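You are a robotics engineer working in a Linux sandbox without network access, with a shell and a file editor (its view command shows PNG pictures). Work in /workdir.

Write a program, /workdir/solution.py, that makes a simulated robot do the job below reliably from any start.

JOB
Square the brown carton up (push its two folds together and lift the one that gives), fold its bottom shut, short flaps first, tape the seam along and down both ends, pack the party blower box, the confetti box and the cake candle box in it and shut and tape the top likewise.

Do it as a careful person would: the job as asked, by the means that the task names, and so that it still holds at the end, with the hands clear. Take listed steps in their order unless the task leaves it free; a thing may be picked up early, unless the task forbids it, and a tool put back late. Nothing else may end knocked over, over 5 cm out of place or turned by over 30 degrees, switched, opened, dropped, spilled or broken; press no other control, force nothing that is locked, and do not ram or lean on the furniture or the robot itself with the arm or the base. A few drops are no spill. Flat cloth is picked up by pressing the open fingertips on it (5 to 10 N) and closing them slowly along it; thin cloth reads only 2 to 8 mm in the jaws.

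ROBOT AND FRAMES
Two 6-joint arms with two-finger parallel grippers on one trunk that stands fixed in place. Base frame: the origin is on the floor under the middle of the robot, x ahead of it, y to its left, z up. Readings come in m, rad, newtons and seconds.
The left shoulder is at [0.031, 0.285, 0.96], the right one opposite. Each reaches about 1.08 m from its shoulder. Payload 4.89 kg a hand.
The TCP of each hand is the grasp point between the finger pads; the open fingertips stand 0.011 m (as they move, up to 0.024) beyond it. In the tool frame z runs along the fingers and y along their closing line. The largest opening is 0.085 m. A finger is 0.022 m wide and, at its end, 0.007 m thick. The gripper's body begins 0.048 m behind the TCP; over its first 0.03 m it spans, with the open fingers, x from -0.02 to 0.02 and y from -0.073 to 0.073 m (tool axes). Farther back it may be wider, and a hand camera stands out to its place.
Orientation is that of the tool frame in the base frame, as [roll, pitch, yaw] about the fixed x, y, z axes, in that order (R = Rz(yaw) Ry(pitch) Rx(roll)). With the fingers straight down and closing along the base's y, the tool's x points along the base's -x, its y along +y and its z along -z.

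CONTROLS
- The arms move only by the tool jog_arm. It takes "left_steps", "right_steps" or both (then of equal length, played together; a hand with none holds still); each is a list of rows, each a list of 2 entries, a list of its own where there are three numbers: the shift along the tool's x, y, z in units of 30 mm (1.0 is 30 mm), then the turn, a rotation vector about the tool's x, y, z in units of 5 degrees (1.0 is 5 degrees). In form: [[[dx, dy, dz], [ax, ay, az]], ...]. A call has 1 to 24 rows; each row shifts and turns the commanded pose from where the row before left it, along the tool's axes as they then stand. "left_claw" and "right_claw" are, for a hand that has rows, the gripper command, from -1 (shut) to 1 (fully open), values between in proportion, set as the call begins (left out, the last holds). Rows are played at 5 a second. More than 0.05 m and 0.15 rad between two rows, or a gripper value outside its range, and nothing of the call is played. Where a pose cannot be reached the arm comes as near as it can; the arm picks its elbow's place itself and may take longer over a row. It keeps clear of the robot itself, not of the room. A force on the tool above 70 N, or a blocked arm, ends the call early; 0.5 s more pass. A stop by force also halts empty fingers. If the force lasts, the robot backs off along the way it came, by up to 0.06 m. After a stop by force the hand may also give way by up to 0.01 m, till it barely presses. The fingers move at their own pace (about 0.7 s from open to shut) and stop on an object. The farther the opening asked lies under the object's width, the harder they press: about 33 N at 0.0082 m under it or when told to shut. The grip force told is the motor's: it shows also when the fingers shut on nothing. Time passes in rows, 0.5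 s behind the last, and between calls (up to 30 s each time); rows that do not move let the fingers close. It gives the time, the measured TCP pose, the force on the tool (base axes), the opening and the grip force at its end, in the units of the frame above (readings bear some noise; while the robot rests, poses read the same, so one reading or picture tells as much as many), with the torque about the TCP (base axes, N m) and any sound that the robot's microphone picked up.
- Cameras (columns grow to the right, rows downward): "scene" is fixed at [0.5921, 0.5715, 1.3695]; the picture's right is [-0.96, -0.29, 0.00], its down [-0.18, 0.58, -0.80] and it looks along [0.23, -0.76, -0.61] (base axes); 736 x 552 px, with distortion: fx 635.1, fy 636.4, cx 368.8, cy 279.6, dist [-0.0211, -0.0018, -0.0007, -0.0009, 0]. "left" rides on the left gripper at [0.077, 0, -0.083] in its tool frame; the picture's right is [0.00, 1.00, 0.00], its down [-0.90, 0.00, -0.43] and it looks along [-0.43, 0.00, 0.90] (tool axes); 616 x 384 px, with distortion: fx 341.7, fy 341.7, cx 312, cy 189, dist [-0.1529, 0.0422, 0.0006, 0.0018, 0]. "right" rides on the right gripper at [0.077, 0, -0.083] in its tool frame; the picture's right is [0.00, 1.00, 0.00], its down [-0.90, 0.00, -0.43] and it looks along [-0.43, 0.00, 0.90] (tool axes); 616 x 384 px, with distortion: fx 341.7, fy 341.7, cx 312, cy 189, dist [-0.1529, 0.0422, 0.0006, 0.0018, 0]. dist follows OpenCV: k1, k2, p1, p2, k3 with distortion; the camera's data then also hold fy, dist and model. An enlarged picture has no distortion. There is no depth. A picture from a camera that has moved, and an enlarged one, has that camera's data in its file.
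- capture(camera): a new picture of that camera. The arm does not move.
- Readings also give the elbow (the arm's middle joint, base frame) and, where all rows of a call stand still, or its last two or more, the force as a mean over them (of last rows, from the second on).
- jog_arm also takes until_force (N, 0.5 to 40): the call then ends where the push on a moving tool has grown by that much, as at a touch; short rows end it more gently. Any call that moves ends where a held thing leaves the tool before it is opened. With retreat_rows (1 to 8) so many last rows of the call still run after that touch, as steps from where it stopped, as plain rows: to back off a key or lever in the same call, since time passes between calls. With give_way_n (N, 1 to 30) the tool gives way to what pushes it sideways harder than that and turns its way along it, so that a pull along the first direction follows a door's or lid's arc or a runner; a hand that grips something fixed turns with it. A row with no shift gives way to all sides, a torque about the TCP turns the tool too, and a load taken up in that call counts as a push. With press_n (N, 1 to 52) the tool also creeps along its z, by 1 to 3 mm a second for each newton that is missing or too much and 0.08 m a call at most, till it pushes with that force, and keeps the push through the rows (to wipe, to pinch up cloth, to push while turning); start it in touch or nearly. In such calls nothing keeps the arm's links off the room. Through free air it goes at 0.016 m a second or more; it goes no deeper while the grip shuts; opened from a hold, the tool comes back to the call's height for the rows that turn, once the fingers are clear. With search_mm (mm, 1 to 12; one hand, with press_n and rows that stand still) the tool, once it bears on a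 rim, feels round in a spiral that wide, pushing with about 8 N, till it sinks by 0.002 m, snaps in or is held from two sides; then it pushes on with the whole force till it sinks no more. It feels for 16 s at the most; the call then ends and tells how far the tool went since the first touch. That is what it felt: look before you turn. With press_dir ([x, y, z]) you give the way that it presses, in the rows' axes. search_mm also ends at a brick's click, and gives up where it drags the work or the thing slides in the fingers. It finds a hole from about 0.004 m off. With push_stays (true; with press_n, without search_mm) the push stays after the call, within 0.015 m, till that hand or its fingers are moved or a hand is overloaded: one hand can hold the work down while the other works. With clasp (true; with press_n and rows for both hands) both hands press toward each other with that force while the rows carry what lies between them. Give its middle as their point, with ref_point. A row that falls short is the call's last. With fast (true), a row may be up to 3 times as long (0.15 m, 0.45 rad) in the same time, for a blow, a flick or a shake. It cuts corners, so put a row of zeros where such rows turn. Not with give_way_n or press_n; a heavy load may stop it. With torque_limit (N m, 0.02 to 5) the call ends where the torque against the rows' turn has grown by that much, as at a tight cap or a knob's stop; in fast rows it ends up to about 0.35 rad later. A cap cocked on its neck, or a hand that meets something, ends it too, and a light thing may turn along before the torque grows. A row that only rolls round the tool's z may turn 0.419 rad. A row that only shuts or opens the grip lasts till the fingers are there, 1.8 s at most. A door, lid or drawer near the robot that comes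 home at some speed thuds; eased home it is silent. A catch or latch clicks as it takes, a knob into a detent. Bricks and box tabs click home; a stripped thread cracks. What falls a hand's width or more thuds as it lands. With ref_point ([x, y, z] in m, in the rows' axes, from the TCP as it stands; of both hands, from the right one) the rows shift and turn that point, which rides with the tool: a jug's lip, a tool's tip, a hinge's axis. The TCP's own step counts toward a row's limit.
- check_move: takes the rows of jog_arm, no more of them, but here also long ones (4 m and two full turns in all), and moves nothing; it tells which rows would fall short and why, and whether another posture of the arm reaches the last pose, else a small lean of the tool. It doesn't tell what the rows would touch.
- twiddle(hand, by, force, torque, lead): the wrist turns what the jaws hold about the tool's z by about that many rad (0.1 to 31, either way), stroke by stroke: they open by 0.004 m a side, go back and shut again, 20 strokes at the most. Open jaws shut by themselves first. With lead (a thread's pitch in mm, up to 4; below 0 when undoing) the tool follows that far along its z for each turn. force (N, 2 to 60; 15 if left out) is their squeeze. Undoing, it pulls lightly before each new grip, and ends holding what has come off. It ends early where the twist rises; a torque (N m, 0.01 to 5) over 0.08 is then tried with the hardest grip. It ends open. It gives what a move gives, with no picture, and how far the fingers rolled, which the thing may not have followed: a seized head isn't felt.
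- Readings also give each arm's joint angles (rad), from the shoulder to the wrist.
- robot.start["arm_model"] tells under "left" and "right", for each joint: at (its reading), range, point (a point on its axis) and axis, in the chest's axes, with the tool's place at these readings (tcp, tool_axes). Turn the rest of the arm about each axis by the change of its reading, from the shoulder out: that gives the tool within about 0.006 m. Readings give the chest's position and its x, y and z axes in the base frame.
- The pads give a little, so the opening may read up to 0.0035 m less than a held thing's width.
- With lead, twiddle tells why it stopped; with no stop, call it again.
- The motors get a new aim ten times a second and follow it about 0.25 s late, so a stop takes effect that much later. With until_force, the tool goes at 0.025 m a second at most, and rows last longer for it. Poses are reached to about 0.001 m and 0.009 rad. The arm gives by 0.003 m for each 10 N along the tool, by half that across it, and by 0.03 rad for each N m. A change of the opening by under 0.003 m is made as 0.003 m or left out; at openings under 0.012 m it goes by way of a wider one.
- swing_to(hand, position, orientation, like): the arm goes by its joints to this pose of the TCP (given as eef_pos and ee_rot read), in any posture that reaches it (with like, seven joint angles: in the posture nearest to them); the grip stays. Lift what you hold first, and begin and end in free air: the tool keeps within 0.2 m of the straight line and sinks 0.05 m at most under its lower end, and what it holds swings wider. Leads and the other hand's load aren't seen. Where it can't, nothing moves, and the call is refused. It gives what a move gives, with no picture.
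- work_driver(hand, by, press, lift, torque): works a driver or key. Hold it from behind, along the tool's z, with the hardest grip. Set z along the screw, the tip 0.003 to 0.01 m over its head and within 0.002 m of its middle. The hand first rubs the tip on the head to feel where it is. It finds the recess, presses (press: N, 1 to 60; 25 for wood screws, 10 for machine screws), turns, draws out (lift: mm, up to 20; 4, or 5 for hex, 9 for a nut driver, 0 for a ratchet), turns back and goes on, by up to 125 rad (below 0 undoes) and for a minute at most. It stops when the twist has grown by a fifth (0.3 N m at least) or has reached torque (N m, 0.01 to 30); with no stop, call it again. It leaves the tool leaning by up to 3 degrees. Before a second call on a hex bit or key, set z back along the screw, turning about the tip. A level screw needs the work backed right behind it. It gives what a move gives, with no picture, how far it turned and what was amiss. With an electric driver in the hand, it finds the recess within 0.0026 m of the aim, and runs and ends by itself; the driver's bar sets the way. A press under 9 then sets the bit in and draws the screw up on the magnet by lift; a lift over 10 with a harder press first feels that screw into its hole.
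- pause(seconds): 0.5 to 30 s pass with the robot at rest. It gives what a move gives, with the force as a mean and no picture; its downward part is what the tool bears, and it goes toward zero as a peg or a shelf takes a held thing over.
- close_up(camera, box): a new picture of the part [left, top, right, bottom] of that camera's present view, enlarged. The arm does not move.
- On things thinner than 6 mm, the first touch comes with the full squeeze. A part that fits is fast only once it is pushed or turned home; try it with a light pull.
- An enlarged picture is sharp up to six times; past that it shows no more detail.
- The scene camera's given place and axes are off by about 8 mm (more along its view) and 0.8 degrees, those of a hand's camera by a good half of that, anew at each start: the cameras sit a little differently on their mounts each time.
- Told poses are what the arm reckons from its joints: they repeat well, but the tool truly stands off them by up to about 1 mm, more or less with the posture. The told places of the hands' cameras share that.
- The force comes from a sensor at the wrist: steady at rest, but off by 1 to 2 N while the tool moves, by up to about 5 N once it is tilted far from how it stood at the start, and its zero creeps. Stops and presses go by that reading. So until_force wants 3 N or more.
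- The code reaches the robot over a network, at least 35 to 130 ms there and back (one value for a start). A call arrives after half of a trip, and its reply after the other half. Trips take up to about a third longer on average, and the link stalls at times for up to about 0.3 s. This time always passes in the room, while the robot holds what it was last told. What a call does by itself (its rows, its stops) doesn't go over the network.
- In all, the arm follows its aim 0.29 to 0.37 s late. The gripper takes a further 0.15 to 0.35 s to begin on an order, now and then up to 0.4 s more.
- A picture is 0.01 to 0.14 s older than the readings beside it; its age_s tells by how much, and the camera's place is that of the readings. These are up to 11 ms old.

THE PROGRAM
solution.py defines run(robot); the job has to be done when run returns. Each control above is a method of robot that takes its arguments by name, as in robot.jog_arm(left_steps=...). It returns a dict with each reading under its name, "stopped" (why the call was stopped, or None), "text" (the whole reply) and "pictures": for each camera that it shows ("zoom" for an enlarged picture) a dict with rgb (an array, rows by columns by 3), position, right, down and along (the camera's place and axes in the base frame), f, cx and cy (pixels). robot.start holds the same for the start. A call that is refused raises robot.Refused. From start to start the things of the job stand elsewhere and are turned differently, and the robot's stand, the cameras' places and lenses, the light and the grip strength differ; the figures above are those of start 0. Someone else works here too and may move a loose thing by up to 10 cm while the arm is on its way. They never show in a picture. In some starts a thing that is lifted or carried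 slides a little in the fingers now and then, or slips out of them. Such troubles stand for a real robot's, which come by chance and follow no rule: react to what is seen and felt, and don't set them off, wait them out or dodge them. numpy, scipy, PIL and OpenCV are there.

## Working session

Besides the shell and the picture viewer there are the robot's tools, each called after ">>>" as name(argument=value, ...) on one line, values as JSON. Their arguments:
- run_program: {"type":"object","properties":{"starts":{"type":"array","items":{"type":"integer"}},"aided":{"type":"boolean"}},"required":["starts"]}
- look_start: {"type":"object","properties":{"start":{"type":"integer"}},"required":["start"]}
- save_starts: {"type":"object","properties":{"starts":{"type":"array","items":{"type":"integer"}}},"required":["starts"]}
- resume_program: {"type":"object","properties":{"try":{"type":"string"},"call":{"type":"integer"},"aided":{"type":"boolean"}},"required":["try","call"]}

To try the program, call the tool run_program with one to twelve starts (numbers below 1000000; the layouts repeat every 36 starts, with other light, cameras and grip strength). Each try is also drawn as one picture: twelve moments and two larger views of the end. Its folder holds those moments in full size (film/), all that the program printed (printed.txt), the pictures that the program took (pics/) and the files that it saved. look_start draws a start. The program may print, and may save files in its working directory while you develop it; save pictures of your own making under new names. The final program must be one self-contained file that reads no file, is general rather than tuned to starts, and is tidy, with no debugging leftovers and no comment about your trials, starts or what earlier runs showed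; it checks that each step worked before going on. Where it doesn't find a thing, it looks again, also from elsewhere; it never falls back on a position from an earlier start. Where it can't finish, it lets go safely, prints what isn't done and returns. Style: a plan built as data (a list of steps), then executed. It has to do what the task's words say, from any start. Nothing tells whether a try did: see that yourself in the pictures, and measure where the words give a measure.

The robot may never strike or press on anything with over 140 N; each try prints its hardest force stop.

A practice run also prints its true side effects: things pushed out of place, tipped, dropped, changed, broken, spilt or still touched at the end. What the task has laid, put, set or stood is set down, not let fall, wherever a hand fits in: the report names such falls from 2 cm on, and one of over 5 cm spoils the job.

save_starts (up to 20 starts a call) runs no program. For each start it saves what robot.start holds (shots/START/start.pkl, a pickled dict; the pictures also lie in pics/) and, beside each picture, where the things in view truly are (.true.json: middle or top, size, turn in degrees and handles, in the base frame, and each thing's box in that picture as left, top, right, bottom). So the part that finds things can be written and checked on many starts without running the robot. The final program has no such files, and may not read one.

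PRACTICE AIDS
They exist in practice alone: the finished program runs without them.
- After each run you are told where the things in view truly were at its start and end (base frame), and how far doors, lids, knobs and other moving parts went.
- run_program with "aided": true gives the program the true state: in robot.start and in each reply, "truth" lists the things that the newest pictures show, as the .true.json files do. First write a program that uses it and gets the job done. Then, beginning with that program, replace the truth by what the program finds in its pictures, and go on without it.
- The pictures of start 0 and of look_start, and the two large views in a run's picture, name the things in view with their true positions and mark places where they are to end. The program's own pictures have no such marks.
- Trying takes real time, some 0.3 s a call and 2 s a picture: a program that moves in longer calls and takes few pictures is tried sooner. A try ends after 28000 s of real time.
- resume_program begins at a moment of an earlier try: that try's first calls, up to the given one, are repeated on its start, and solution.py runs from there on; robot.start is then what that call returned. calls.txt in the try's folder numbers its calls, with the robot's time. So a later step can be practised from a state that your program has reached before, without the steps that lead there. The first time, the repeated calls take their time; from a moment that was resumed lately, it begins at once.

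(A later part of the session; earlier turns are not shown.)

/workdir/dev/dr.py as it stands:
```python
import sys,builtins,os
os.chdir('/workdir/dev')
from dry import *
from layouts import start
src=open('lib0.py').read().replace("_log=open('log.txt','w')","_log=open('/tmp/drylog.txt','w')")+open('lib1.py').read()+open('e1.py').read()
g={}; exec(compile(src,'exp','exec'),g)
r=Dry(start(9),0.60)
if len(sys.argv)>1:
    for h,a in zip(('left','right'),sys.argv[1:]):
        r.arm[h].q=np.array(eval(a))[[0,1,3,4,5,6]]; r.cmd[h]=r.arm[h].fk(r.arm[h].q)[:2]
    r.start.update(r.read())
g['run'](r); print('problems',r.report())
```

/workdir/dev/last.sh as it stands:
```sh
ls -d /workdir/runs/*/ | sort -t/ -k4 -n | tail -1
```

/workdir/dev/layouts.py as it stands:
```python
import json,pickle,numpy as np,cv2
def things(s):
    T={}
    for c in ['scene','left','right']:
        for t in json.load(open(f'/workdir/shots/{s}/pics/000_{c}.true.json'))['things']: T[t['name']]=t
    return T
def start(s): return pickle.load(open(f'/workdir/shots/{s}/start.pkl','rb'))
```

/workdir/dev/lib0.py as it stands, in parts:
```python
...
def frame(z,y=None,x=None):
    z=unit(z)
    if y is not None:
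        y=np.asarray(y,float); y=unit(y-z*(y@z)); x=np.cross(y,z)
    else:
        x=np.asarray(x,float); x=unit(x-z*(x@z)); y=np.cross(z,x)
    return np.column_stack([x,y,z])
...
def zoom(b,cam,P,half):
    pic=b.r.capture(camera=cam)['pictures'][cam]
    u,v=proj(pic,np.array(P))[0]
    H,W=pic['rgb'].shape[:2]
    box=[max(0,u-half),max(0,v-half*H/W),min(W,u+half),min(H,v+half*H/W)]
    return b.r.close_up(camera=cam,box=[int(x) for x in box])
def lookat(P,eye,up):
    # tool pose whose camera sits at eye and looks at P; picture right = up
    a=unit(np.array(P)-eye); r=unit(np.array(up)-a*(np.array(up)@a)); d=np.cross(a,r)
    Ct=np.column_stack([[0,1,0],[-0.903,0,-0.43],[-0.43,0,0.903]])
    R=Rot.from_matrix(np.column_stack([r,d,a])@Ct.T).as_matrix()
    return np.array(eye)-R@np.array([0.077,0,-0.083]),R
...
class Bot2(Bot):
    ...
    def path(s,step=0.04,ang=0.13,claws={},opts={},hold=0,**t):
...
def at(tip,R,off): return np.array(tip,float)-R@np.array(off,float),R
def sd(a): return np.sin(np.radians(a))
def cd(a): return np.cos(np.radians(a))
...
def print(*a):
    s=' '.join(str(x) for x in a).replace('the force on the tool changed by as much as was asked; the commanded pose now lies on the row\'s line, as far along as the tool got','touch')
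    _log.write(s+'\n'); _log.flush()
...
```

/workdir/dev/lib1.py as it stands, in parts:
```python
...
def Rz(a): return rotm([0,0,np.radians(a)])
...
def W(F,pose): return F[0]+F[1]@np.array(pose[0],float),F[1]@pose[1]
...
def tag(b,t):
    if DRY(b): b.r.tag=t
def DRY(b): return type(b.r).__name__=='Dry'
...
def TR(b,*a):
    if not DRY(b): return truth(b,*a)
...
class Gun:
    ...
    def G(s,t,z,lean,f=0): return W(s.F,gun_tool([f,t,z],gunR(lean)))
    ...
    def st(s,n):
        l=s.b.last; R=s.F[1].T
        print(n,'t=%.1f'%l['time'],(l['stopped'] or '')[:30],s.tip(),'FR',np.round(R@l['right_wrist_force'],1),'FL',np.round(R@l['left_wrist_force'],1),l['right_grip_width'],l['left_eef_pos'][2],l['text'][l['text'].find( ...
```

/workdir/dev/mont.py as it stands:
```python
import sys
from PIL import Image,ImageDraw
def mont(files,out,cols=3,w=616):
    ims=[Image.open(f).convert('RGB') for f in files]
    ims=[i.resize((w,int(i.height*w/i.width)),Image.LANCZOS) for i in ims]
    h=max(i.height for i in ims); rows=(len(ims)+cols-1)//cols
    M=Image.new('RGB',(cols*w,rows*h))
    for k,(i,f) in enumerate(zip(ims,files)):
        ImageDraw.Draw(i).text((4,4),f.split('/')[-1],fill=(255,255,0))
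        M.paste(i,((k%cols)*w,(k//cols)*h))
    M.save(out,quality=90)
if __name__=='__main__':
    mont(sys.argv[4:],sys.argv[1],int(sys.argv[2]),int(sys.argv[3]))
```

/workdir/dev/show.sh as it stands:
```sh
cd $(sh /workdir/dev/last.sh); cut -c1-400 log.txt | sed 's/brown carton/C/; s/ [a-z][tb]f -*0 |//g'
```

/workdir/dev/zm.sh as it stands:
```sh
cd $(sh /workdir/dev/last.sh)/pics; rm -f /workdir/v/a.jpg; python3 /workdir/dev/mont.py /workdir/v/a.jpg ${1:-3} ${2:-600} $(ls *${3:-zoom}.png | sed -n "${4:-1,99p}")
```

```bash
sh /workdir/dev/show.sh; sh /workdir/dev/zm.sh 4 450 zoom
```

```text
l t=334.1  [ 0.0005 -0.1428  0.1247] FR [ 0.4 -0.6 -3.2] FL [-1.5 -3.4 14.5] 0.0227 0.9406 
pre t=335.3  [-0.0003 -0.1409  0.125 ] FR [ 0.6 -0.8 -2.9] FL [-1.1 -3.4 14.8] 0.0227 0.9406 
press t=337.4  [-0.0004 -0.1269  0.1247] FR [ 0.1 -2.  -3.1] FL [-1.4 -3.  14.5] 0.0227 0.9406 
roll t=339.5  [-0.0007 -0.127   0.1495] FR [-0.1 -1.7 -3.3] FL [-0.9 -2.6 14.5] 0.0227 0.9406 
  T: bbf 90 | C [0.713, -0.286, 0.867] yaw -30.0 tilt 90 | bw 92 | fbf 90 | lbf 98 | ltf 1 | lw 88 | rbf 98 | red tape gun [0.904, -0.311, 1.031] yaw -81.0 tilt 90 | rw 88
pre t=342.9  [-0.0004 -0.1408  0.1245] FR [ 0.5 -0.6 -3.1] FL [-1.5 -3.4 14.8] 0.0227 0.9406 
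press t=345.0  [ 0.     -0.1265  0.1246] FR [ 0.7 -4.4 -3.1] FL [-1.1 -1.8 14.7] 0.0227 0.9406 
roll t=347.1  [-0.0003 -0.1253  0.1493] FR [ 0.2 -2.9 -3.5] FL [-1.1 -1.7 14.8] 0.0227 0.9406 
  T: bbf 90 | C [0.713, -0.285, 0.867] yaw -30.0 tilt 90 | bw 92 | fbf 90 | lbf 98 | ltf 1 | lw 88 | rbf 98 | red tape gun [0.901, -0.31, 1.031] yaw -53.0 tilt 89 | rtf 1 | rw 88
pre t=350.5  [-0.0007 -0.1414  0.1241] FR [ 0.1 -0.5 -3.1] FL [-1.6 -3.2 14.4] 0.0227 0.9406 
press t=352.7  [-0.001  -0.1262  0.1239] FR [ 0.4 -0.9 -3.1] FL [-1.4 -3.4 14.4] 0.0227 0.9406 
roll t=354.8  [-0.0003 -0.1261  0.1489] FR [ 0.6 -1.  -3.6] FL [-1.5 -3.2 14.5] 0.0227 0.9406 
  T: bbf 90 | C [0.713, -0.286, 0.866] yaw -30.0 tilt 90 | bw 92 | fbf 90 | lbf 98 | ltf 1 | lw 88 | rbf 98 | red tape gun [0.938, -0.33, 1.01] yaw 152.0 tilt 89 | rtf 1 | rw 88
pre t=360.1  [-0.0008 -0.1419  0.1243] FR [ 0.4 -0.5 -2.8] FL [-1.6 -3.7 14.1] 0.0227 0.9406 
press t=362.2  [-0.0001 -0.1254  0.1249] FR [ 0.4 -3.6 -3.2] FL [-1.6 -1.8 14.3] 0.0227 0.9406 
roll t=364.3  [-0.0006 -0.1242  0.1493] FR [ 0.2 -3.2 -3.2] FL [-1.4 -1.3 14.2] 0.0227 0.9406 
  T: bbf 90 | C [0.713, -0.286, 0.867] yaw -30.0 tilt 90 | bw 92 | fbf 90 | lbf 98 | ltf 1 | lw 88 | rbf 98 | red tape gun [0.935, -0.329, 1.011] yaw 153.0 tilt 89 | rtf 1 | rw 88
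```

View /workdir/v/a.jpg

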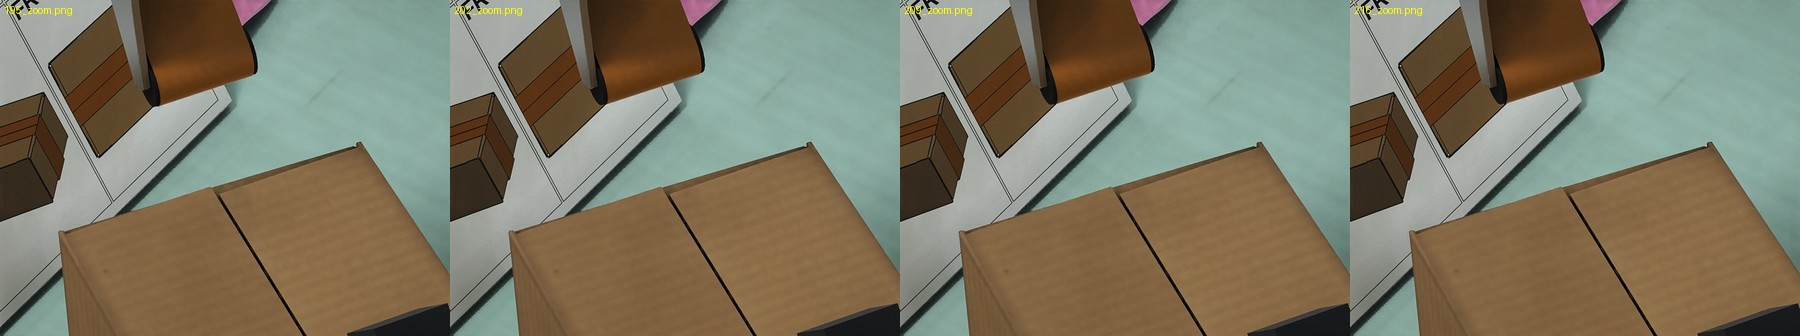

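```bash
cd /workdir/dev; cat > e1.py <<'EOF'
def run(robot):
    b=Bot2(robot)
    F=(np.array([0.753,-0.221,0.74]),Rz(60)); g=Gun(b,F); G=g.G; st=g.st
    def P(*v): return F[0]+F[1]@np.array(v)
    def Zm(t):
        if not DRY(b): zoom(b,'left',P(0,t,0.195),110)
    dz=0.0043
    b.path(left=lookat(P(0,0.02,0.16),P(0.24,0.08,0.28),F[1]@[0,-1,0]))
    for lean in(-15,-22,-29,-36):
        tag(b,str(lean))
        b.path(right=[G(0.02,0.190+dz,0),G(0.02,0.190+dz,lean)],hold=2,step=0.01); st('lean %d'%lean)
        b.path(right=[G(0.02,0.190+dz,0),G(0.02,0.215+dz,0)],hold=1); Zm(0.02)
    for lean in(75,60,45,20):
        tag(b,str(lean))
        b.path(right=G(0.05,0.215+dz,lean)); b.path(right=G(0.05,0.1885+dz,lean),hold=2,step=0.01); st('start %d'%lean)
        b.path(right=G(0.065,0.1885+dz,lean),hold=1,step=0.005); st('roll')
        b.path(right=G(0.065,0.215+dz,lean),hold=1); Zm(0.05)
EOF
python3 dr.py "[0.297,0.826,0,0.981,2.07,0.874,-1.396]" "[-0.145,0.293,0,1.422,2.073,0.855,-1.054]";  cat lib0.py lib1.py e1.py > ../solution.py
```

```text
problems 0
```

>>> resume_program(try="029_start9", call=171, aided=true)

```text
start 9: the program ran to its end; ended at 417 s after 41 calls; force stops 0; side effects: parcel gun is still touched; picture: runs/033_start9/film.png
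truly, at the start (base frame, m): brown carton middle [0.78, -0.185, 0.742], turned -90.0 degrees; party blower box middle [0.714, 0.096, 0.768], turned -5.0 degrees; brown carton inside top [0.735, -0.185, 0.818], turned -90.0 degrees; confetti box middle [0.719, 0.191, 0.767], turned -1.0 degrees; cake candle box middle [0.709, 0.001, 0.763], turned -5.0 degrees; brown carton back bottom flap middle [0.691, -0.335, 0.751], turned to 0.0 degrees (shut 90.0, open 0.0); brown carton back wall middle [0.78, -0.335, 0.751], turned to 178.0 degrees (shut 90.0, open 0.0); order board middle [0.714, 0.096, 0.745], turned -3.0 degrees; red tape gun middle [0.791, -0.58, 0.769], turned 0.0 degrees; brown carton back top flap middle [0.869, -0.335, 0.751], turned to 0.0 degrees (shut 90.0, open 0.0); brown carton front bottom flap middle [0.691, -0.185, 0.742], turned to 0.0 degrees (shut 90.0, open 0.0); brown carton left bottom flap middle [0.695, -0.15, 0.748], turned to 0.0 degrees (shut 90.0, open 0.0); brown carton left wall middle [0.78, -0.15, 0.748], turned to 2.0 degrees (shut 90.0, open 0.0); brown carton front top flap middle [0.869, -0.185, 0.742], turned to 0.0 degrees (shut 90.0, open 0.0); brown carton left top flap middle [0.865, -0.15, 0.748], turned to 0.0 degrees (shut 90.0, open 0.0)
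truly, at the end (base frame, m): brown carton middle [0.714, -0.284, 0.866], turned -30.0 degrees; party blower box middle [0.714, 0.096, 0.768], turned -5.0 degrees; brown carton inside top [0.752, -0.218, 0.911], turned -30.0 degrees; confetti box middle [0.719, 0.191, 0.767], turned -1.0 degrees; cake candle box middle [0.709, 0.001, 0.763], turned -5.0 degrees; red tape gun middle [0.695, -0.191, 1.104], turned -34.0 degrees; brown carton back bottom flap middle [0.776, -0.187, 0.917], turned to 90.5 degrees (shut 90.0, open 0.0); brown carton back wall middle [0.795, -0.154, 0.866], turned to 92.5 degrees (shut 90.0, open 0.0); brown carton left bottom flap middle [0.689, -0.183, 0.908], turned to 98.5 degrees (shut 90.0, open 0.0); brown carton left wall middle [0.658, -0.163, 0.866], turned to 87.5 degrees (shut 90.0, open 0.0); brown carton front bottom flap middle [0.733, -0.251, 0.917], turned to 90.5 degrees (shut 90.0, open 0.0); brown carton right bottom flap middle [0.82, -0.255, 0.908], turned to 98.6 degrees (shut 90.0, open 0.0); brown carton back top flap middle [0.795, -0.155, 0.778], turned to 1.5 degrees (shut 90.0, open 0.0); brown carton left top flap middle [0.658, -0.164, 0.782], turned to 0.8 degrees (shut 90.0, open 0.0); brown carton front top flap middle [0.714, -0.284, 0.778], turned to 0.5 degrees (shut 90.0, open 0.0); order board middle [0.714, 0.096, 0.745], turned -3.0 degrees
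truly, parts that move: brown carton back bottom flap turns from 90 (shut) to 0 (open) degrees: 0 at the start, 0 to 90.6 on the way, 90.5 at the end; brown carton back wall turns from 90 (shut) to 0 (open) degrees: 178 at the start, 92.5 to 178 on the way, 92.5 at the end; brown carton back top flap turns from 90 (shut) to 0 (open) degrees: 0 at the start, 0 to 1.5 on the way, 1.5 at the end; brown carton front bottom flap turns from 90 (shut) to 0 (open) degrees: 0 at the start, 0 to 90.5 on the way, 90.5 at the end; brown carton left bottom flap turns from 90 (shut) to 0 (open) degrees: 0 at the start, 0 to 98.5 on the way, 98.5 at the end; brown carton left wall turns from 90 (shut) to 0 (open) degrees: 2 at the start, 2 to 87.5 on the way, 87.5 at the end; brown carton front top flap turns from 90 (shut) to 0 (open) degrees: 0 at the start, 0 to 0.5 on the way, 0.5 at the end; brown carton left top flap turns from 90 (shut) to 0 (open) degrees: 0 at the start, 0 to 0.9 on the way, 0.8 at the end
```

```bash
sh /workdir/dev/show.sh; sh /workdir/dev/zm.sh 4 450 zoom
```

```text
lean -15 t=370.5  [-0.0006  0.0221  0.1911] FR [ 0.4 -0.6  1.8] FL [ 1.7 -0.1  0.2] 0.0227 1.0034 
lean -22 t=375.8  [0.0006 0.0202 0.1901] FR [ 0.2 -0.3 -1.2] FL [1.8 0.1 0.7] 0.0227 1.0034 
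lean -29 t=381.4  [-0.0005  0.0202  0.1897] FR [ 0.5 -0.6 -1.6] FL [1.7 0.3 1. ] 0.0227 1.0033 
lean -36 t=387.8  [-0.0003  0.0189  0.1893] FR [ 0.7 -0.4 -2.8] FL [1.6 0.1 0.7] 0.0227 1.0032 
start 75 t=394.8  [0.0005 0.0488 0.19  ] FR [-1.4  1.2 -0.8] FL [1.4 0.1 1. ] 0.0225 1.0033 
roll t=396.3  [0.0009 0.0637 0.1897] FR [-1.3  0.8  0.5] FL [ 1.2 -0.1  0.8] 0.0225 1.0033 
start 60 t=401.1  [-0.0008  0.0484  0.1906] FR [-0.5  1.1 -0.2] FL [1.6 0.5 1.2] 0.0225 1.0033 
roll t=402.6  [0.0008 0.0632 0.1902] FR [-0.5  0.9  2. ] FL [1.8 0.5 1.1] 0.0225 1.0033 
start 45 t=407.2  [0.0007 0.0484 0.1906] FR [-0.4  0.6  1.3] FL [1.8 0.6 0.7] 0.0225 1.0034 
roll t=408.7  [-0.0004  0.0624  0.1904] FR [-0.8 -0.1  3.3] FL [1.9 0.5 0.8] 0.0225 1.0033 
start 20 t=414.4  [0.0002 0.0494 0.191 ] FR [-0.2  0.3  4.2] FL [1.7 0.3 0.7] 0.0225 1.0034 
roll t=415.9  [-0.0003  0.0622  0.191 ] FR [-0.7 -1.4  4.1] FL [1.7 0.1 0.9] 0.0225 1.0033 
```

View /workdir/v/a.jpg

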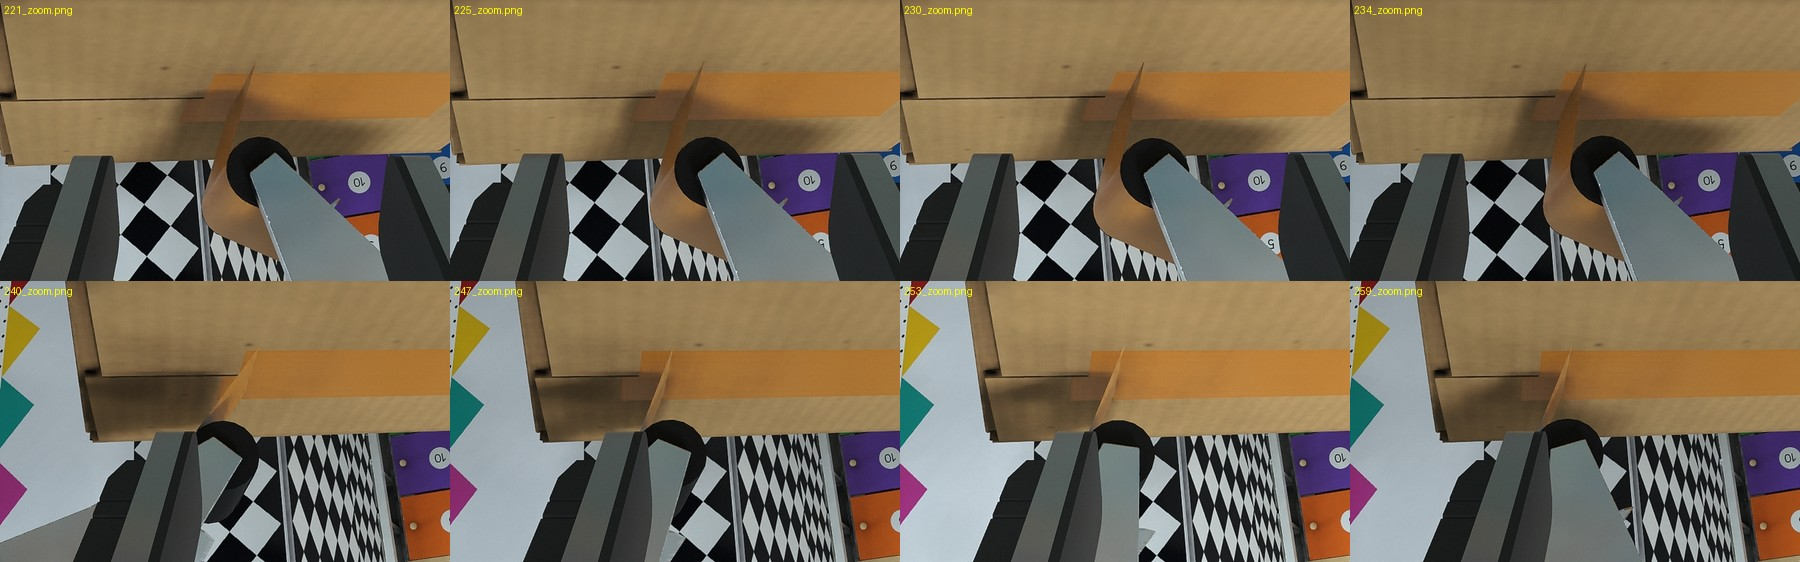

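```bash
cd /workdir; python3 - <<'EOF'
from PIL import Image
import numpy as np
ims=[]
for n in('229','234','241','245'):
    i=Image.open(f'runs/030_start9/pics/{n}_zoom.png').convert('RGB'); print(i.size)
    i=i.crop((220,150,440,440)).resize((440,580),Image.LANCZOS)
    a=(np.array(i)/255.)**0.55*255; ims.append(a.astype(np.uint8))
Image.fromarray(np.hstack(ims)).save('v/a.jpg',quality=92)
EOF
```

```text
(736, 550)
(736, 550)
(736, 550)
(736, 550)
```

View /workdir/v/a.jpg

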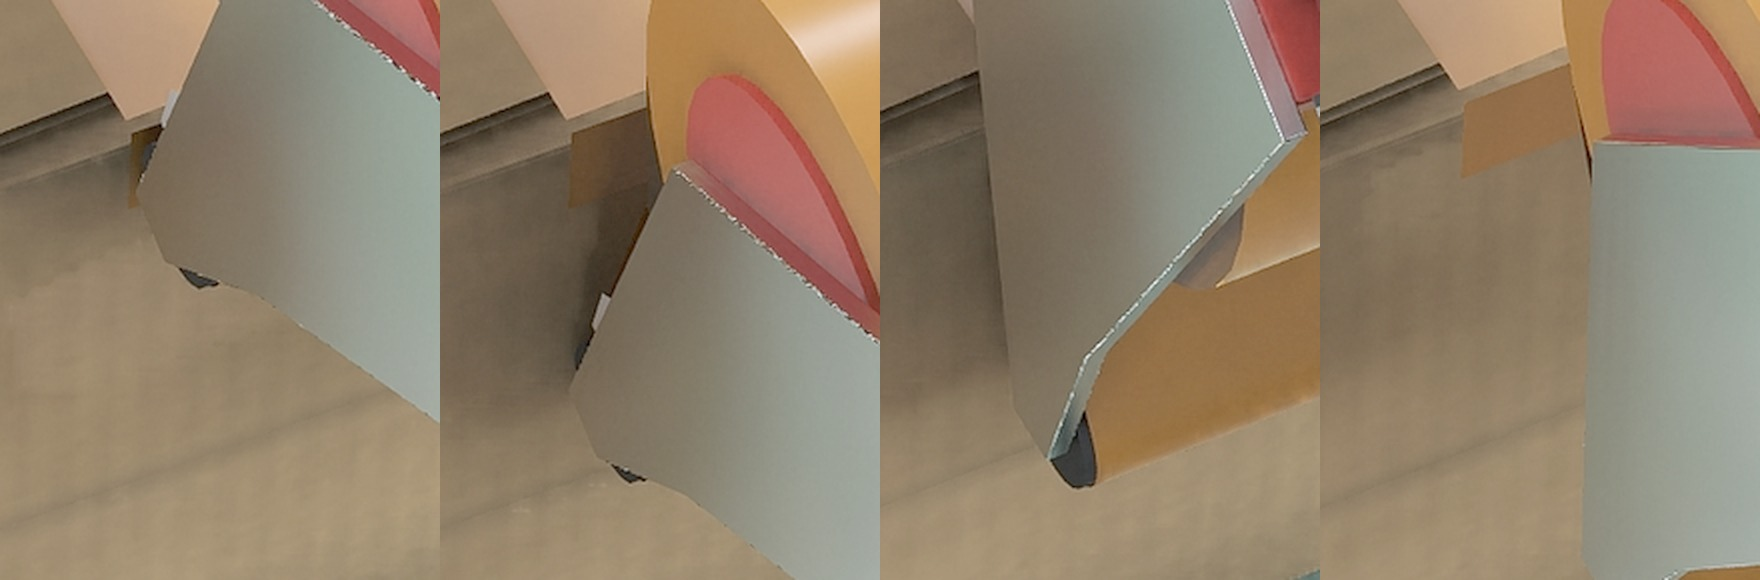

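```bash
cd /workdir/dev; cat > e1.py <<'EOF'
def run(robot):
    b=Bot2(robot)
    F=(np.array([0.753,-0.221,0.74]),Rz(60)); g=Gun(b,F); G=g.G; st=g.st
    def P(*v): return F[0]+F[1]@np.array(v)
    def Zm(t):
        if not DRY(b): zoom(b,'left',P(0,t,0.195),110)
    dz=0.0043
    b.path(left=lookat(P(0,0.04,0.16),P(0.24,0.10,0.28),F[1]@[0,-1,0]))
    t=0.02
    for lean in(-15,-23,-30,-37):
        tag(b,str(lean))
        b.path(right=[G(t,0.188+dz,0),G(t,0.187+dz,lean)],hold=2,step=0.01); st('lean %d'%lean); t+=0.012
        b.path(right=G(t,0.187+dz,lean),hold=1,step=0.005); st('roll')
        b.path(right=[G(t,0.190+dz,0),G(t,0.215+dz,0)],hold=1); Zm(0.05)
    for lean in(-20,-35,-50,-65):
        tag(b,'air'+str(lean))
        b.path(right=G(t+0.06,0.225+dz,lean),hold=1); st('air %d'%lean); Zm(0.09)
EOF
python3 dr.py "[0.297,0.826,0,0.981,2.07,0.874,-1.396]" "[-0.145,0.293,0,1.422,2.073,0.855,-1.054]";  cat lib0.py lib1.py e1.py > ../solution.py
```

```text
problems 0
```

>>> resume_program(try="029_start9", call=171, aided=false)

```text
start 9: the program ran to its end; ended at 404 s after 33 calls; force stops 0; side effects: parcel gun is still touched; picture: runs/034_start9/film.png
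truly, at the start (base frame, m): brown carton middle [0.78, -0.185, 0.742], turned -90.0 degrees; party blower box middle [0.714, 0.096, 0.768], turned -5.0 degrees; brown carton inside top [0.735, -0.185, 0.818], turned -90.0 degrees; confetti box middle [0.719, 0.191, 0.767], turned -1.0 degrees; cake candle box middle [0.709, 0.001, 0.763], turned -5.0 degrees; brown carton back bottom flap middle [0.691, -0.335, 0.751], turned to 0.0 degrees (shut 90.0, open 0.0); brown carton back wall middle [0.78, -0.335, 0.751], turned to 178.0 degrees (shut 90.0, open 0.0); order board middle [0.714, 0.096, 0.745], turned -3.0 degrees; red tape gun middle [0.791, -0.58, 0.769], turned 0.0 degrees; brown carton back top flap middle [0.869, -0.335, 0.751], turned to 0.0 degrees (shut 90.0, open 0.0); brown carton front bottom flap middle [0.691, -0.185, 0.742], turned to 0.0 degrees (shut 90.0, open 0.0); brown carton left bottom flap middle [0.695, -0.15, 0.748], turned to 0.0 degrees (shut 90.0, open 0.0); brown carton left wall middle [0.78, -0.15, 0.748], turned to 2.0 degrees (shut 90.0, open 0.0); brown carton front top flap middle [0.869, -0.185, 0.742], turned to 0.0 degrees (shut 90.0, open 0.0); brown carton left top flap middle [0.865, -0.15, 0.748], turned to 0.0 degrees (shut 90.0, open 0.0)
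truly, at the end (base frame, m): brown carton middle [0.715, -0.282, 0.866], turned -30.0 degrees; party blower box middle [0.714, 0.096, 0.768], turned -5.0 degrees; brown carton inside top [0.753, -0.215, 0.911], turned -30.0 degrees; cake candle box middle [0.709, 0.001, 0.763], turned -5.0 degrees; red tape gun middle [0.77, -0.235, 0.994], turned 150.0 degrees; brown carton right bottom flap middle [0.821, -0.253, 0.905], turned to 101.6 degrees (shut 90.0, open 0.0); brown carton front bottom flap middle [0.734, -0.249, 0.917], turned to 90.5 degrees (shut 90.0, open 0.0); brown carton back bottom flap middle [0.777, -0.185, 0.917], turned to 90.7 degrees (shut 90.0, open 0.0); brown carton left bottom flap middle [0.691, -0.181, 0.908], turned to 98.5 degrees (shut 90.0, open 0.0); brown carton back wall middle [0.796, -0.152, 0.866], turned to 92.4 degrees (shut 90.0, open 0.0); brown carton right wall middle [0.853, -0.273, 0.866], turned to 87.5 degrees (shut 90.0, open 0.0); brown carton left wall middle [0.659, -0.161, 0.866], turned to 87.5 degrees (shut 90.0, open 0.0); brown carton back top flap middle [0.795, -0.154, 0.778], turned to 3.2 degrees (shut 90.0, open 0.0); brown carton left top flap middle [0.659, -0.162, 0.781], turned to 0.8 degrees (shut 90.0, open 0.0); brown carton front top flap middle [0.714, -0.283, 0.778], turned to -1.2 degrees (shut 90.0, open 0.0); order board middle [0.714, 0.096, 0.745], turned -3.0 degrees
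truly, parts that move: brown carton back bottom flap turns from 90 (shut) to 0 (open) degrees: 0 at the start, 0 to 90.7 on the way, 90.7 at the end; brown carton back wall turns from 90 (shut) to 0 (open) degrees: 178 at the start, 92.4 to 178 on the way, 92.4 at the end; brown carton back top flap turns from 90 (shut) to 0 (open) degrees: 0 at the start, 0 to 3.2 on the way, 3.2 at the end; brown carton front bottom flap turns from 90 (shut) to 0 (open) degrees: 0 at the start, 0 to 90.5 on the way, 90.5 at the end; brown carton left bottom flap turns from 90 (shut) to 0 (open) degrees: 0 at the start, 0 to 98.5 on the way, 98.5 at the end; brown carton left wall turns from 90 (shut) to 0 (open) degrees: 2 at the start, 2 to 87.5 on the way, 87.5 at the end; brown carton front top flap turns from 90 (shut) to 0 (open) degrees: 0 at the start, -1.2 to 0 on the way, -1.2 at the end; brown carton left top flap turns from 90 (shut) to 0 (open) degrees: 0 at the start, 0 to 0.9 on the way, 0.8 at the end
```

```bash
sh /workdir/dev/show.sh; sh /workdir/dev/zm.sh 4 450 zoom
```

```text
lean -15 t=370.5  [-0.0006  0.0242  0.1908] FR [ 0.1 -0.8  5.5] FL [ 1.4 -0.2  0.4] 0.0227 1.0034 
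roll t=372.0  [-0.0001  0.0352  0.1909] FR [ 0.4 -1.5  6.1] FL [ 1.4 -0.1  0.7] 0.0227 1.0034 
lean -23 t=377.3  [0.0001 0.0347 0.1897] FR [ 0.8 -0.7  4. ] FL [1.5 0.2 1. ] 0.0227 1.0034 
roll t=378.8  [0.0003 0.0458 0.19  ] FR [ 0.8 -1.8  4.6] FL [1.6 0.1 1. ] 0.0227 1.0033 
lean -30 t=384.8  [-0.0005  0.0463  0.1888] FR [ 0.8 -0.7  2.2] FL [1.7 0.2 0.6] 0.0227 1.0031 
roll t=386.4  [0.     0.0573 0.1888] FR [ 1.  -1.3  1.9] FL [ 1.9 -0.1  0.7] 0.0227 1.003 
lean -37 t=393.0  [-0.0012  0.058   0.1885] FR [ 0.8 -0.6  0.6] FL [ 1.6 -0.4  0.9] 0.0227 1.0031 
roll t=394.5  [-0.0005  0.07    0.1881] FR [ 0.4 -1.4  2.4] FL [ 1.7 -0.3  0.8] 0.0227 1.003 
air -20 t=398.3  [0.0003 0.1275 0.224 ] FR [ 0.4 -0.7 -2.8] FL [1.8 0.3 0.8] 0.0227 1.003 
air -35 t=400.2  [0.0004 0.1275 0.2234] FR [ 0.5 -1.  -2.4] FL [1.9 0.3 0.8] 0.0227 1.0031 
air -50 t=402.1  [0.0005 0.1278 0.2234] FR [ 0.9 -0.4 -2.9] FL [1.4 0.1 0.8] 0.0227 1.003 
air -65 t=403.8  [0.0018 0.1268 0.2445] FR [ -0.  -10.2  36.6] FL [1.6 0.2 1. ] 0.0225 1.0036 
```

View /workdir/v/a.jpg

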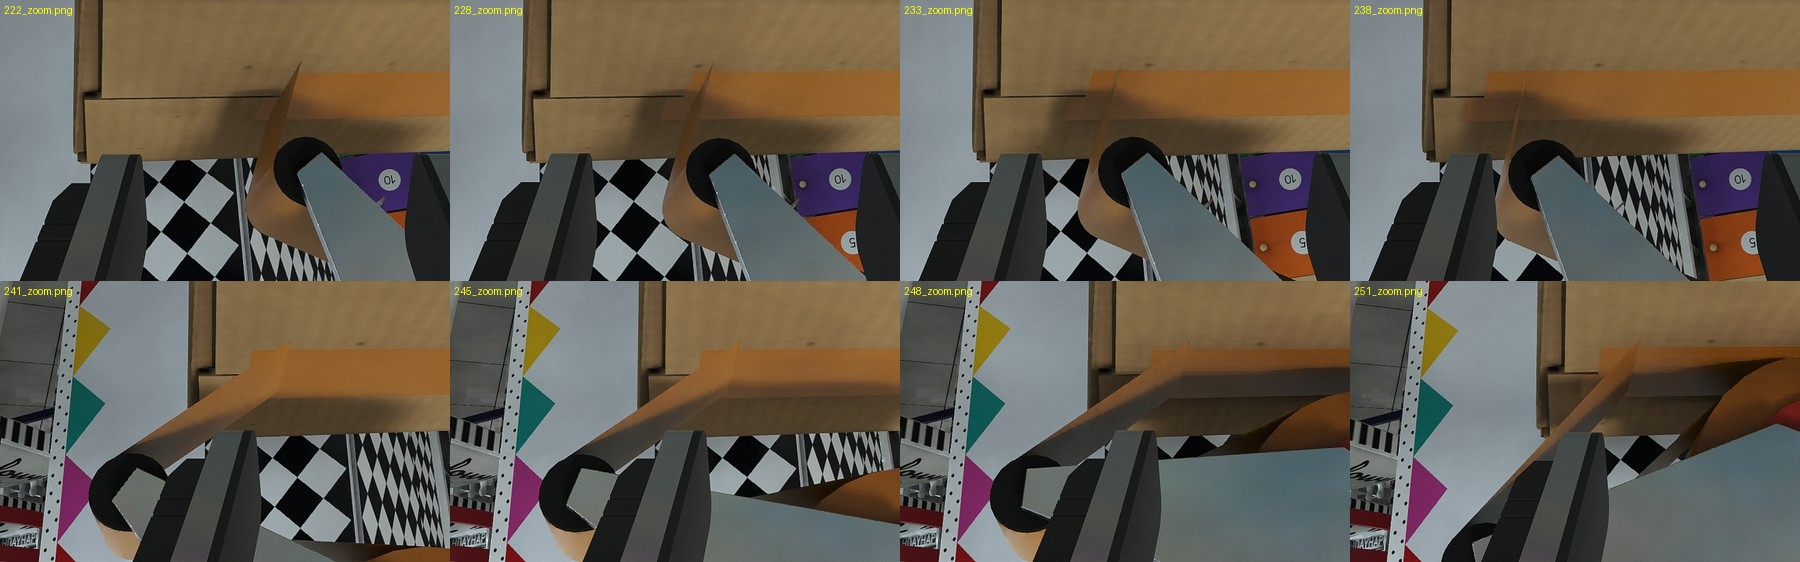

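```bash
cd /workdir/dev; cat > e1.py <<'EOF'
def run(robot):
    b=Bot2(robot)
    F=(np.array([0.753,-0.221,0.74]),Rz(60)); g=Gun(b,F); G=g.G; st=g.st
    def P(*v): return F[0]+F[1]@np.array(v)
    def Zm(t):
        if not DRY(b): zoom(b,'left',P(0,t,0.175),100)
    dz=0.0043
    b.path(left=lookat(P(0,0.13,0.21),P(0.24,0.19,0.27),F[1]@[0,-1,0]))
    b.path(right=[G(0.02,0.188+dz,0),G(0.104,0.188+dz,0)],hold=1,step=0.01); st('end')
    b.path(right=[G(0.106,0.194+dz,0),G(0.17,0.194+dz,0)],hold=1,step=0.01); st('out'); Zm(0.13)
    for a in(15,25,32,39,46,53,60):
        b.path(right=G(0.113+0.055*cd(a)+0.012*sd(a),0.179-0.055*sd(a)+0.012*cd(a)+dz,0),hold=1,step=0.005); st('a %d'%a); Zm(0.13)
EOF
python3 dr.py "[0.297,0.826,0,0.981,2.07,0.874,-1.396]" "[-0.145,0.293,0,1.422,2.073,0.855,-1.054]";  cat lib0.py lib1.py e1.py > ../solution.py
```

```text
problems 0
```

>>> resume_program(try="029_start9", call=171, aided=false)

```text
start 9: the program ran to its end; ended at 385 s after 26 calls; force stops 0; side effects: parcel gun is still touched; picture: runs/035_start9/film.png
truly, at the start (base frame, m): brown carton middle [0.78, -0.185, 0.742], turned -90.0 degrees; party blower box middle [0.714, 0.096, 0.768], turned -5.0 degrees; brown carton inside top [0.735, -0.185, 0.818], turned -90.0 degrees; confetti box middle [0.719, 0.191, 0.767], turned -1.0 degrees; cake candle box middle [0.709, 0.001, 0.763], turned -5.0 degrees; brown carton back bottom flap middle [0.691, -0.335, 0.751], turned to 0.0 degrees (shut 90.0, open 0.0); brown carton back wall middle [0.78, -0.335, 0.751], turned to 178.0 degrees (shut 90.0, open 0.0); order board middle [0.714, 0.096, 0.745], turned -3.0 degrees; red tape gun middle [0.791, -0.58, 0.769], turned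 0.0 degrees; brown carton back top flap middle [0.869, -0.335, 0.751], turned to 0.0 degrees (shut 90.0, open 0.0); brown carton front bottom flap middle [0.691, -0.185, 0.742], turned to 0.0 degrees (shut 90.0, open 0.0); brown carton left bottom flap middle [0.695, -0.15, 0.748], turned to 0.0 degrees (shut 90.0, open 0.0); brown carton left wall middle [0.78, -0.15, 0.748], turned to 2.0 degrees (shut 90.0, open 0.0); brown carton front top flap middle [0.869, -0.185, 0.742], turned to 0.0 degrees (shut 90.0, open 0.0); brown carton left top flap middle [0.865, -0.15, 0.748], turned to 0.0 degrees (shut 90.0, open 0.0)
truly, at the end (base frame, m): brown carton middle [0.713, -0.285, 0.866], turned -30.0 degrees; party blower box middle [0.714, 0.096, 0.768], turned -5.0 degrees; brown carton inside top [0.751, -0.219, 0.911], turned -30.0 degrees; confetti box middle [0.719, 0.191, 0.767], turned -1.0 degrees; cake candle box middle [0.709, 0.001, 0.763], turned -5.0 degrees; red tape gun middle [0.663, -0.171, 1.023], turned 165.0 degrees; brown carton left bottom flap middle [0.689, -0.185, 0.908], turned to 98.5 degrees (shut 90.0, open 0.0); brown carton front bottom flap middle [0.732, -0.252, 0.917], turned to 90.5 degrees (shut 90.0, open 0.0); brown carton left wall middle [0.657, -0.165, 0.866], turned to 87.6 degrees (shut 90.0, open 0.0); brown carton back bottom flap middle [0.776, -0.188, 0.917], turned to 90.5 degrees (shut 90.0, open 0.0); brown carton back wall middle [0.795, -0.155, 0.866], turned to 92.5 degrees (shut 90.0, open 0.0); brown carton right bottom flap middle [0.819, -0.256, 0.908], turned to 98.5 degrees (shut 90.0, open 0.0); brown carton left top flap middle [0.657, -0.165, 0.782], turned to 0.9 degrees (shut 90.0, open 0.0); brown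 carton back top flap middle [0.795, -0.155, 0.778], turned to 0.3 degrees (shut 90.0, open 0.0); order board middle [0.714, 0.096, 0.745], turned -3.0 degrees
truly, parts that move: brown carton back bottom flap turns from 90 (shut) to 0 (open) degrees: 0 at the start, 0 to 90.6 on the way, 90.5 at the end; brown carton back wall turns from 90 (shut) to 0 (open) degrees: 178 at the start, 92.5 to 178 on the way, 92.5 at the end; brown carton back top flap turns from 90 (shut) to 0 (open) degrees: 0 at the start, 0 to 0.3 on the way, 0.3 at the end; brown carton front bottom flap turns from 90 (shut) to 0 (open) degrees: 0 at the start, 0 to 90.5 on the way, 90.5 at the end; brown carton left bottom flap turns from 90 (shut) to 0 (open) degrees: 0 at the start, 0 to 98.5 on the way, 98.5 at the end; brown carton left wall turns from 90 (shut) to 0 (open) degrees: 2 at the start, 2 to 87.6 on the way, 87.6 at the end; brown carton front top flap turns from 90 (shut) to 0 (open) degrees: 0 at the start, 0 to 0 on the way, 0 at the end; brown carton left top flap turns from 90 (shut) to 0 (open) degrees: 0 at the start, 0 to 0.9 on the way, 0.9 at the end
```

```bash
sh /workdir/dev/show.sh; sh /workdir/dev/zm.sh 4 450 zoom
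```

```text
end t=371.4  [0.0005 0.1051 0.1911] FR [ 0.5 -1.6  8.1] FL [2.  0.3 1.1] 0.0227 1.0168 
out t=373.9  [0.0009 0.1698 0.193 ] FR [-0.2 -0.5 -3.4] FL [1.6 0.1 0.7] 0.0227 1.0166 
a 15 t=375.9  [0.0005 0.1687 0.1754] FR [ 0.2 -0.1 -3.1] FL [1.9 0.4 1.2] 0.0227 1.0167 
a 25 t=377.4  [0.0003 0.1672 0.1662] FR [ 0.5 -0.6 -3. ] FL [2.  0.5 1.2] 0.0227 1.0167 
a 32 t=378.9  [-0.0001  0.1648  0.1595] FR [ 0.4 -0.3 -3.2] FL [2.  0.2 1.2] 0.0227 1.0167 
a 39 t=380.4  [0.0007 0.1626 0.1536] FR [ 0.2 -0.8 -2.9] FL [1.8 0.6 1.1] 0.0227 1.0167 
a 46 t=381.9  [0.0005 0.1584 0.1474] FR [ 0.4 -0.3 -3.1] FL [2.  0.6 1.3] 0.0227 1.0167 
a 53 t=383.5  [0.0001 0.1557 0.1436] FR [0.  1.2 0.6] FL [2.  0.3 1.2] 0.0227 1.0168 
a 60 t=385.0  [0.0002 0.1556 0.1438] FR [-0.3  4.8 11.4] FL [1.6 0.2 0.9] 0.0227 1.017 
```

View /workdir/v/a.jpg

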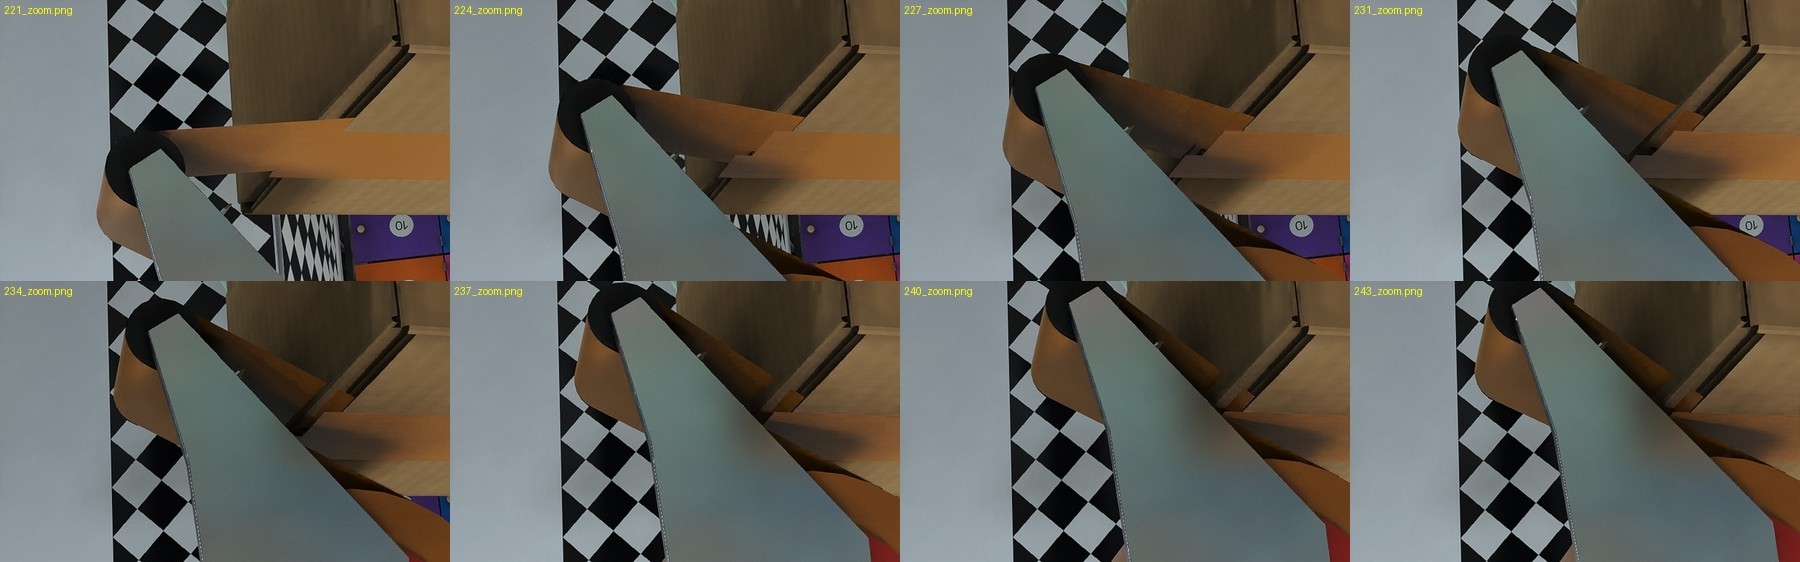

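```bash
cd /workdir/dev; cat > e1.py <<'EOF'
def run(robot):
    b=Bot2(robot)
    F=(np.array([0.753,-0.221,0.74]),Rz(60)); g=Gun(b,F); G=g.G; st=g.st
    def P(*v): return F[0]+F[1]@np.array(v)
    def Z_(half=50):
        if not DRY(b): zoom(b,'scene',P(0,0.13,0.16),half)
    dz=0.0043
    def H(z): return W(F,at([0.06,-0.03,0.179+z+0.006],frame([-0.55,-0.7,-1],x=[1,0,0]),[0,0,0.024]))
    tag(b,'hold')
    b.path(left=H(0.04),claws=dict(left=-1)); b.path(left=H(-0.012),step=0.01,hold=2); st('l')
    tag(b,'tape')
    b.path(right=[G(0.02,0.188+dz,0),G(0.06,0.186+dz,25),G(0.108,0.184+dz,50)],step=0.008,hold=1); st('end')
    for a in(30,60,90):
        b.path(right=G(0.1135+0.006*sd(a),0.179+0.006*cd(a)+dz,50+a/3),step=0.004,hold=1); st('edge')
    for z in(0.16,0.14,0.125):
        b.path(right=G(0.1205,z+dz,80),step=0.005,hold=1); st('wall')
    b.path(right=G(0.17,0.125+dz,70),step=0.01,hold=1); st('off'); Z_()
    for lean in(60,50,43,37,30):
        b.path(right=[G(0.128,0.125+dz,70),G(0.1205,0.125+dz,70),G(0.1205,0.125+dz,lean)],step=0.01,hold=2); st('lean %d'%lean)
        b.path(right=[G(0.128,0.125+dz,60),G(0.17,0.125+dz,60)],hold=1); Z_()
    TR(b)
EOF
python3 dr.py "[0.297,0.826,0,0.981,2.07,0.874,-1.396]" "[-0.145,0.293,0,1.422,2.073,0.855,-1.054]";  cat lib0.py lib1.py e1.py > ../solution.py
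```

```text
 tape : rstand 0.025
problems 1
```

```bash
cd /workdir/dev; sed -i 's/z+dz,80/z+dz,77/; s/50+a\/3)/50+a*0.3)/' e1.py;  python3 dr.py "[0.297,0.826,0,0.981,2.07,0.874,-1.396]" "[-0.145,0.293,0,1.422,2.073,0.855,-1.054]"; cat lib0.py lib1.py e1.py > ../solution.py
```

```text
 tape : rstand 0.039
problems 1
```

>>> resume_program(try="029_start9", call=171, aided=true)

```text
start 9: the program ran to its end; ended at 426 s after 34 calls; force stops 0; side effects: party carton back bottom is still touched; parcel gun is still touched; picture: runs/036_start9/film.png
truly, at the start (base frame, m): brown carton middle [0.78, -0.185, 0.742], turned -90.0 degrees; party blower box middle [0.714, 0.096, 0.768], turned -5.0 degrees; brown carton inside top [0.735, -0.185, 0.818], turned -90.0 degrees; confetti box middle [0.719, 0.191, 0.767], turned -1.0 degrees; cake candle box middle [0.709, 0.001, 0.763], turned -5.0 degrees; brown carton back bottom flap middle [0.691, -0.335, 0.751], turned to 0.0 degrees (shut 90.0, open 0.0); brown carton back wall middle [0.78, -0.335, 0.751], turned to 178.0 degrees (shut 90.0, open 0.0); order board middle [0.714, 0.096, 0.745], turned -3.0 degrees; red tape gun middle [0.791, -0.58, 0.769], turned 0.0 degrees; brown carton back top flap middle [0.869, -0.335, 0.751], turned to 0.0 degrees (shut 90.0, open 0.0); brown carton front bottom flap middle [0.691, -0.185, 0.742], turned to 0.0 degrees (shut 90.0, open 0.0); brown carton left bottom flap middle [0.695, -0.15, 0.748], turned to 0.0 degrees (shut 90.0, open 0.0); brown carton left wall middle [0.78, -0.15, 0.748], turned to 2.0 degrees (shut 90.0, open 0.0); brown carton front top flap middle [0.869, -0.185, 0.742], turned to 0.0 degrees (shut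 90.0, open 0.0); brown carton left top flap middle [0.865, -0.15, 0.748], turned to 0.0 degrees (shut 90.0, open 0.0)
truly, at the end (base frame, m): brown carton middle [0.722, -0.292, 0.866], turned -27.0 degrees; party blower box middle [0.714, 0.096, 0.768], turned -5.0 degrees; brown carton inside top [0.757, -0.223, 0.911], turned -27.0 degrees; confetti box middle [0.719, 0.191, 0.767], turned -1.0 degrees; cake candle box middle [0.709, 0.001, 0.763], turned -5.0 degrees; brown carton back bottom flap middle [0.78, -0.192, 0.917], turned to 90.5 degrees (shut 90.0, open 0.0); brown carton back wall middle [0.797, -0.157, 0.866], turned to 92.4 degrees (shut 90.0, open 0.0); red tape gun middle [0.52, -0.091, 0.978], turned -32.0 degrees; brown carton right bottom flap middle [0.826, -0.257, 0.908], turned to 98.5 degrees (shut 90.0, open 0.0); brown carton front bottom flap middle [0.739, -0.258, 0.917], turned to 90.4 degrees (shut 90.0, open 0.0); brown carton left bottom flap middle [0.693, -0.192, 0.908], turned to 98.5 degrees (shut 90.0, open 0.0); brown carton right wall middle [0.859, -0.275, 0.866], turned to 87.6 degrees (shut 90.0, open 0.0); brown carton left wall middle [0.66, -0.174, 0.866], turned to 87.6 degrees (shut 90.0, open 0.0); brown carton back top flap middle [0.797, -0.157, 0.778], turned to -0.1 degrees (shut 90.0, open 0.0); brown carton left top flap middle [0.66, -0.174, 0.782], turned to 0.8 degrees (shut 90.0, open 0.0); carton leaflet middle [1.08, -0.26, 0.873], turned -90.0 degrees
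truly, parts that move: brown carton back bottom flap turns from 90 (shut) to 0 (open) degrees: 0 at the start, 0 to 90.6 on the way, 90.5 at the end; brown carton back wall turns from 90 (shut) to 0 (open) degrees: 178 at the start, 92.4 to 178 on the way, 92.4 at the end; brown carton back top flap turns from 90 (shut) to 0 (open) degrees: 0 at the start, -0.2 to 0.3 on the way, -0.1 at the end; brown carton front bottom flap turns from 90 (shut) to 0 (open) degrees: 0 at the start, 0 to 90.5 on the way, 90.4 at the end; brown carton left bottom flap turns from 90 (shut) to 0 (open) degrees: 0 at the start, 0 to 98.5 on the way, 98.5 at the end; brown carton left wall turns from 90 (shut) to 0 (open) degrees: 2 at the start, 2 to 87.6 on the way, 87.6 at the end; brown carton front top flap turns from 90 (shut) to 0 (open) degrees: 0 at the start, 0 to 0 on the way, 0 at the end; brown carton left top flap turns from 90 (shut) to 0 (open) degrees: 0 at the start, 0 to 0.9 on the way, 0.8 at the end
```

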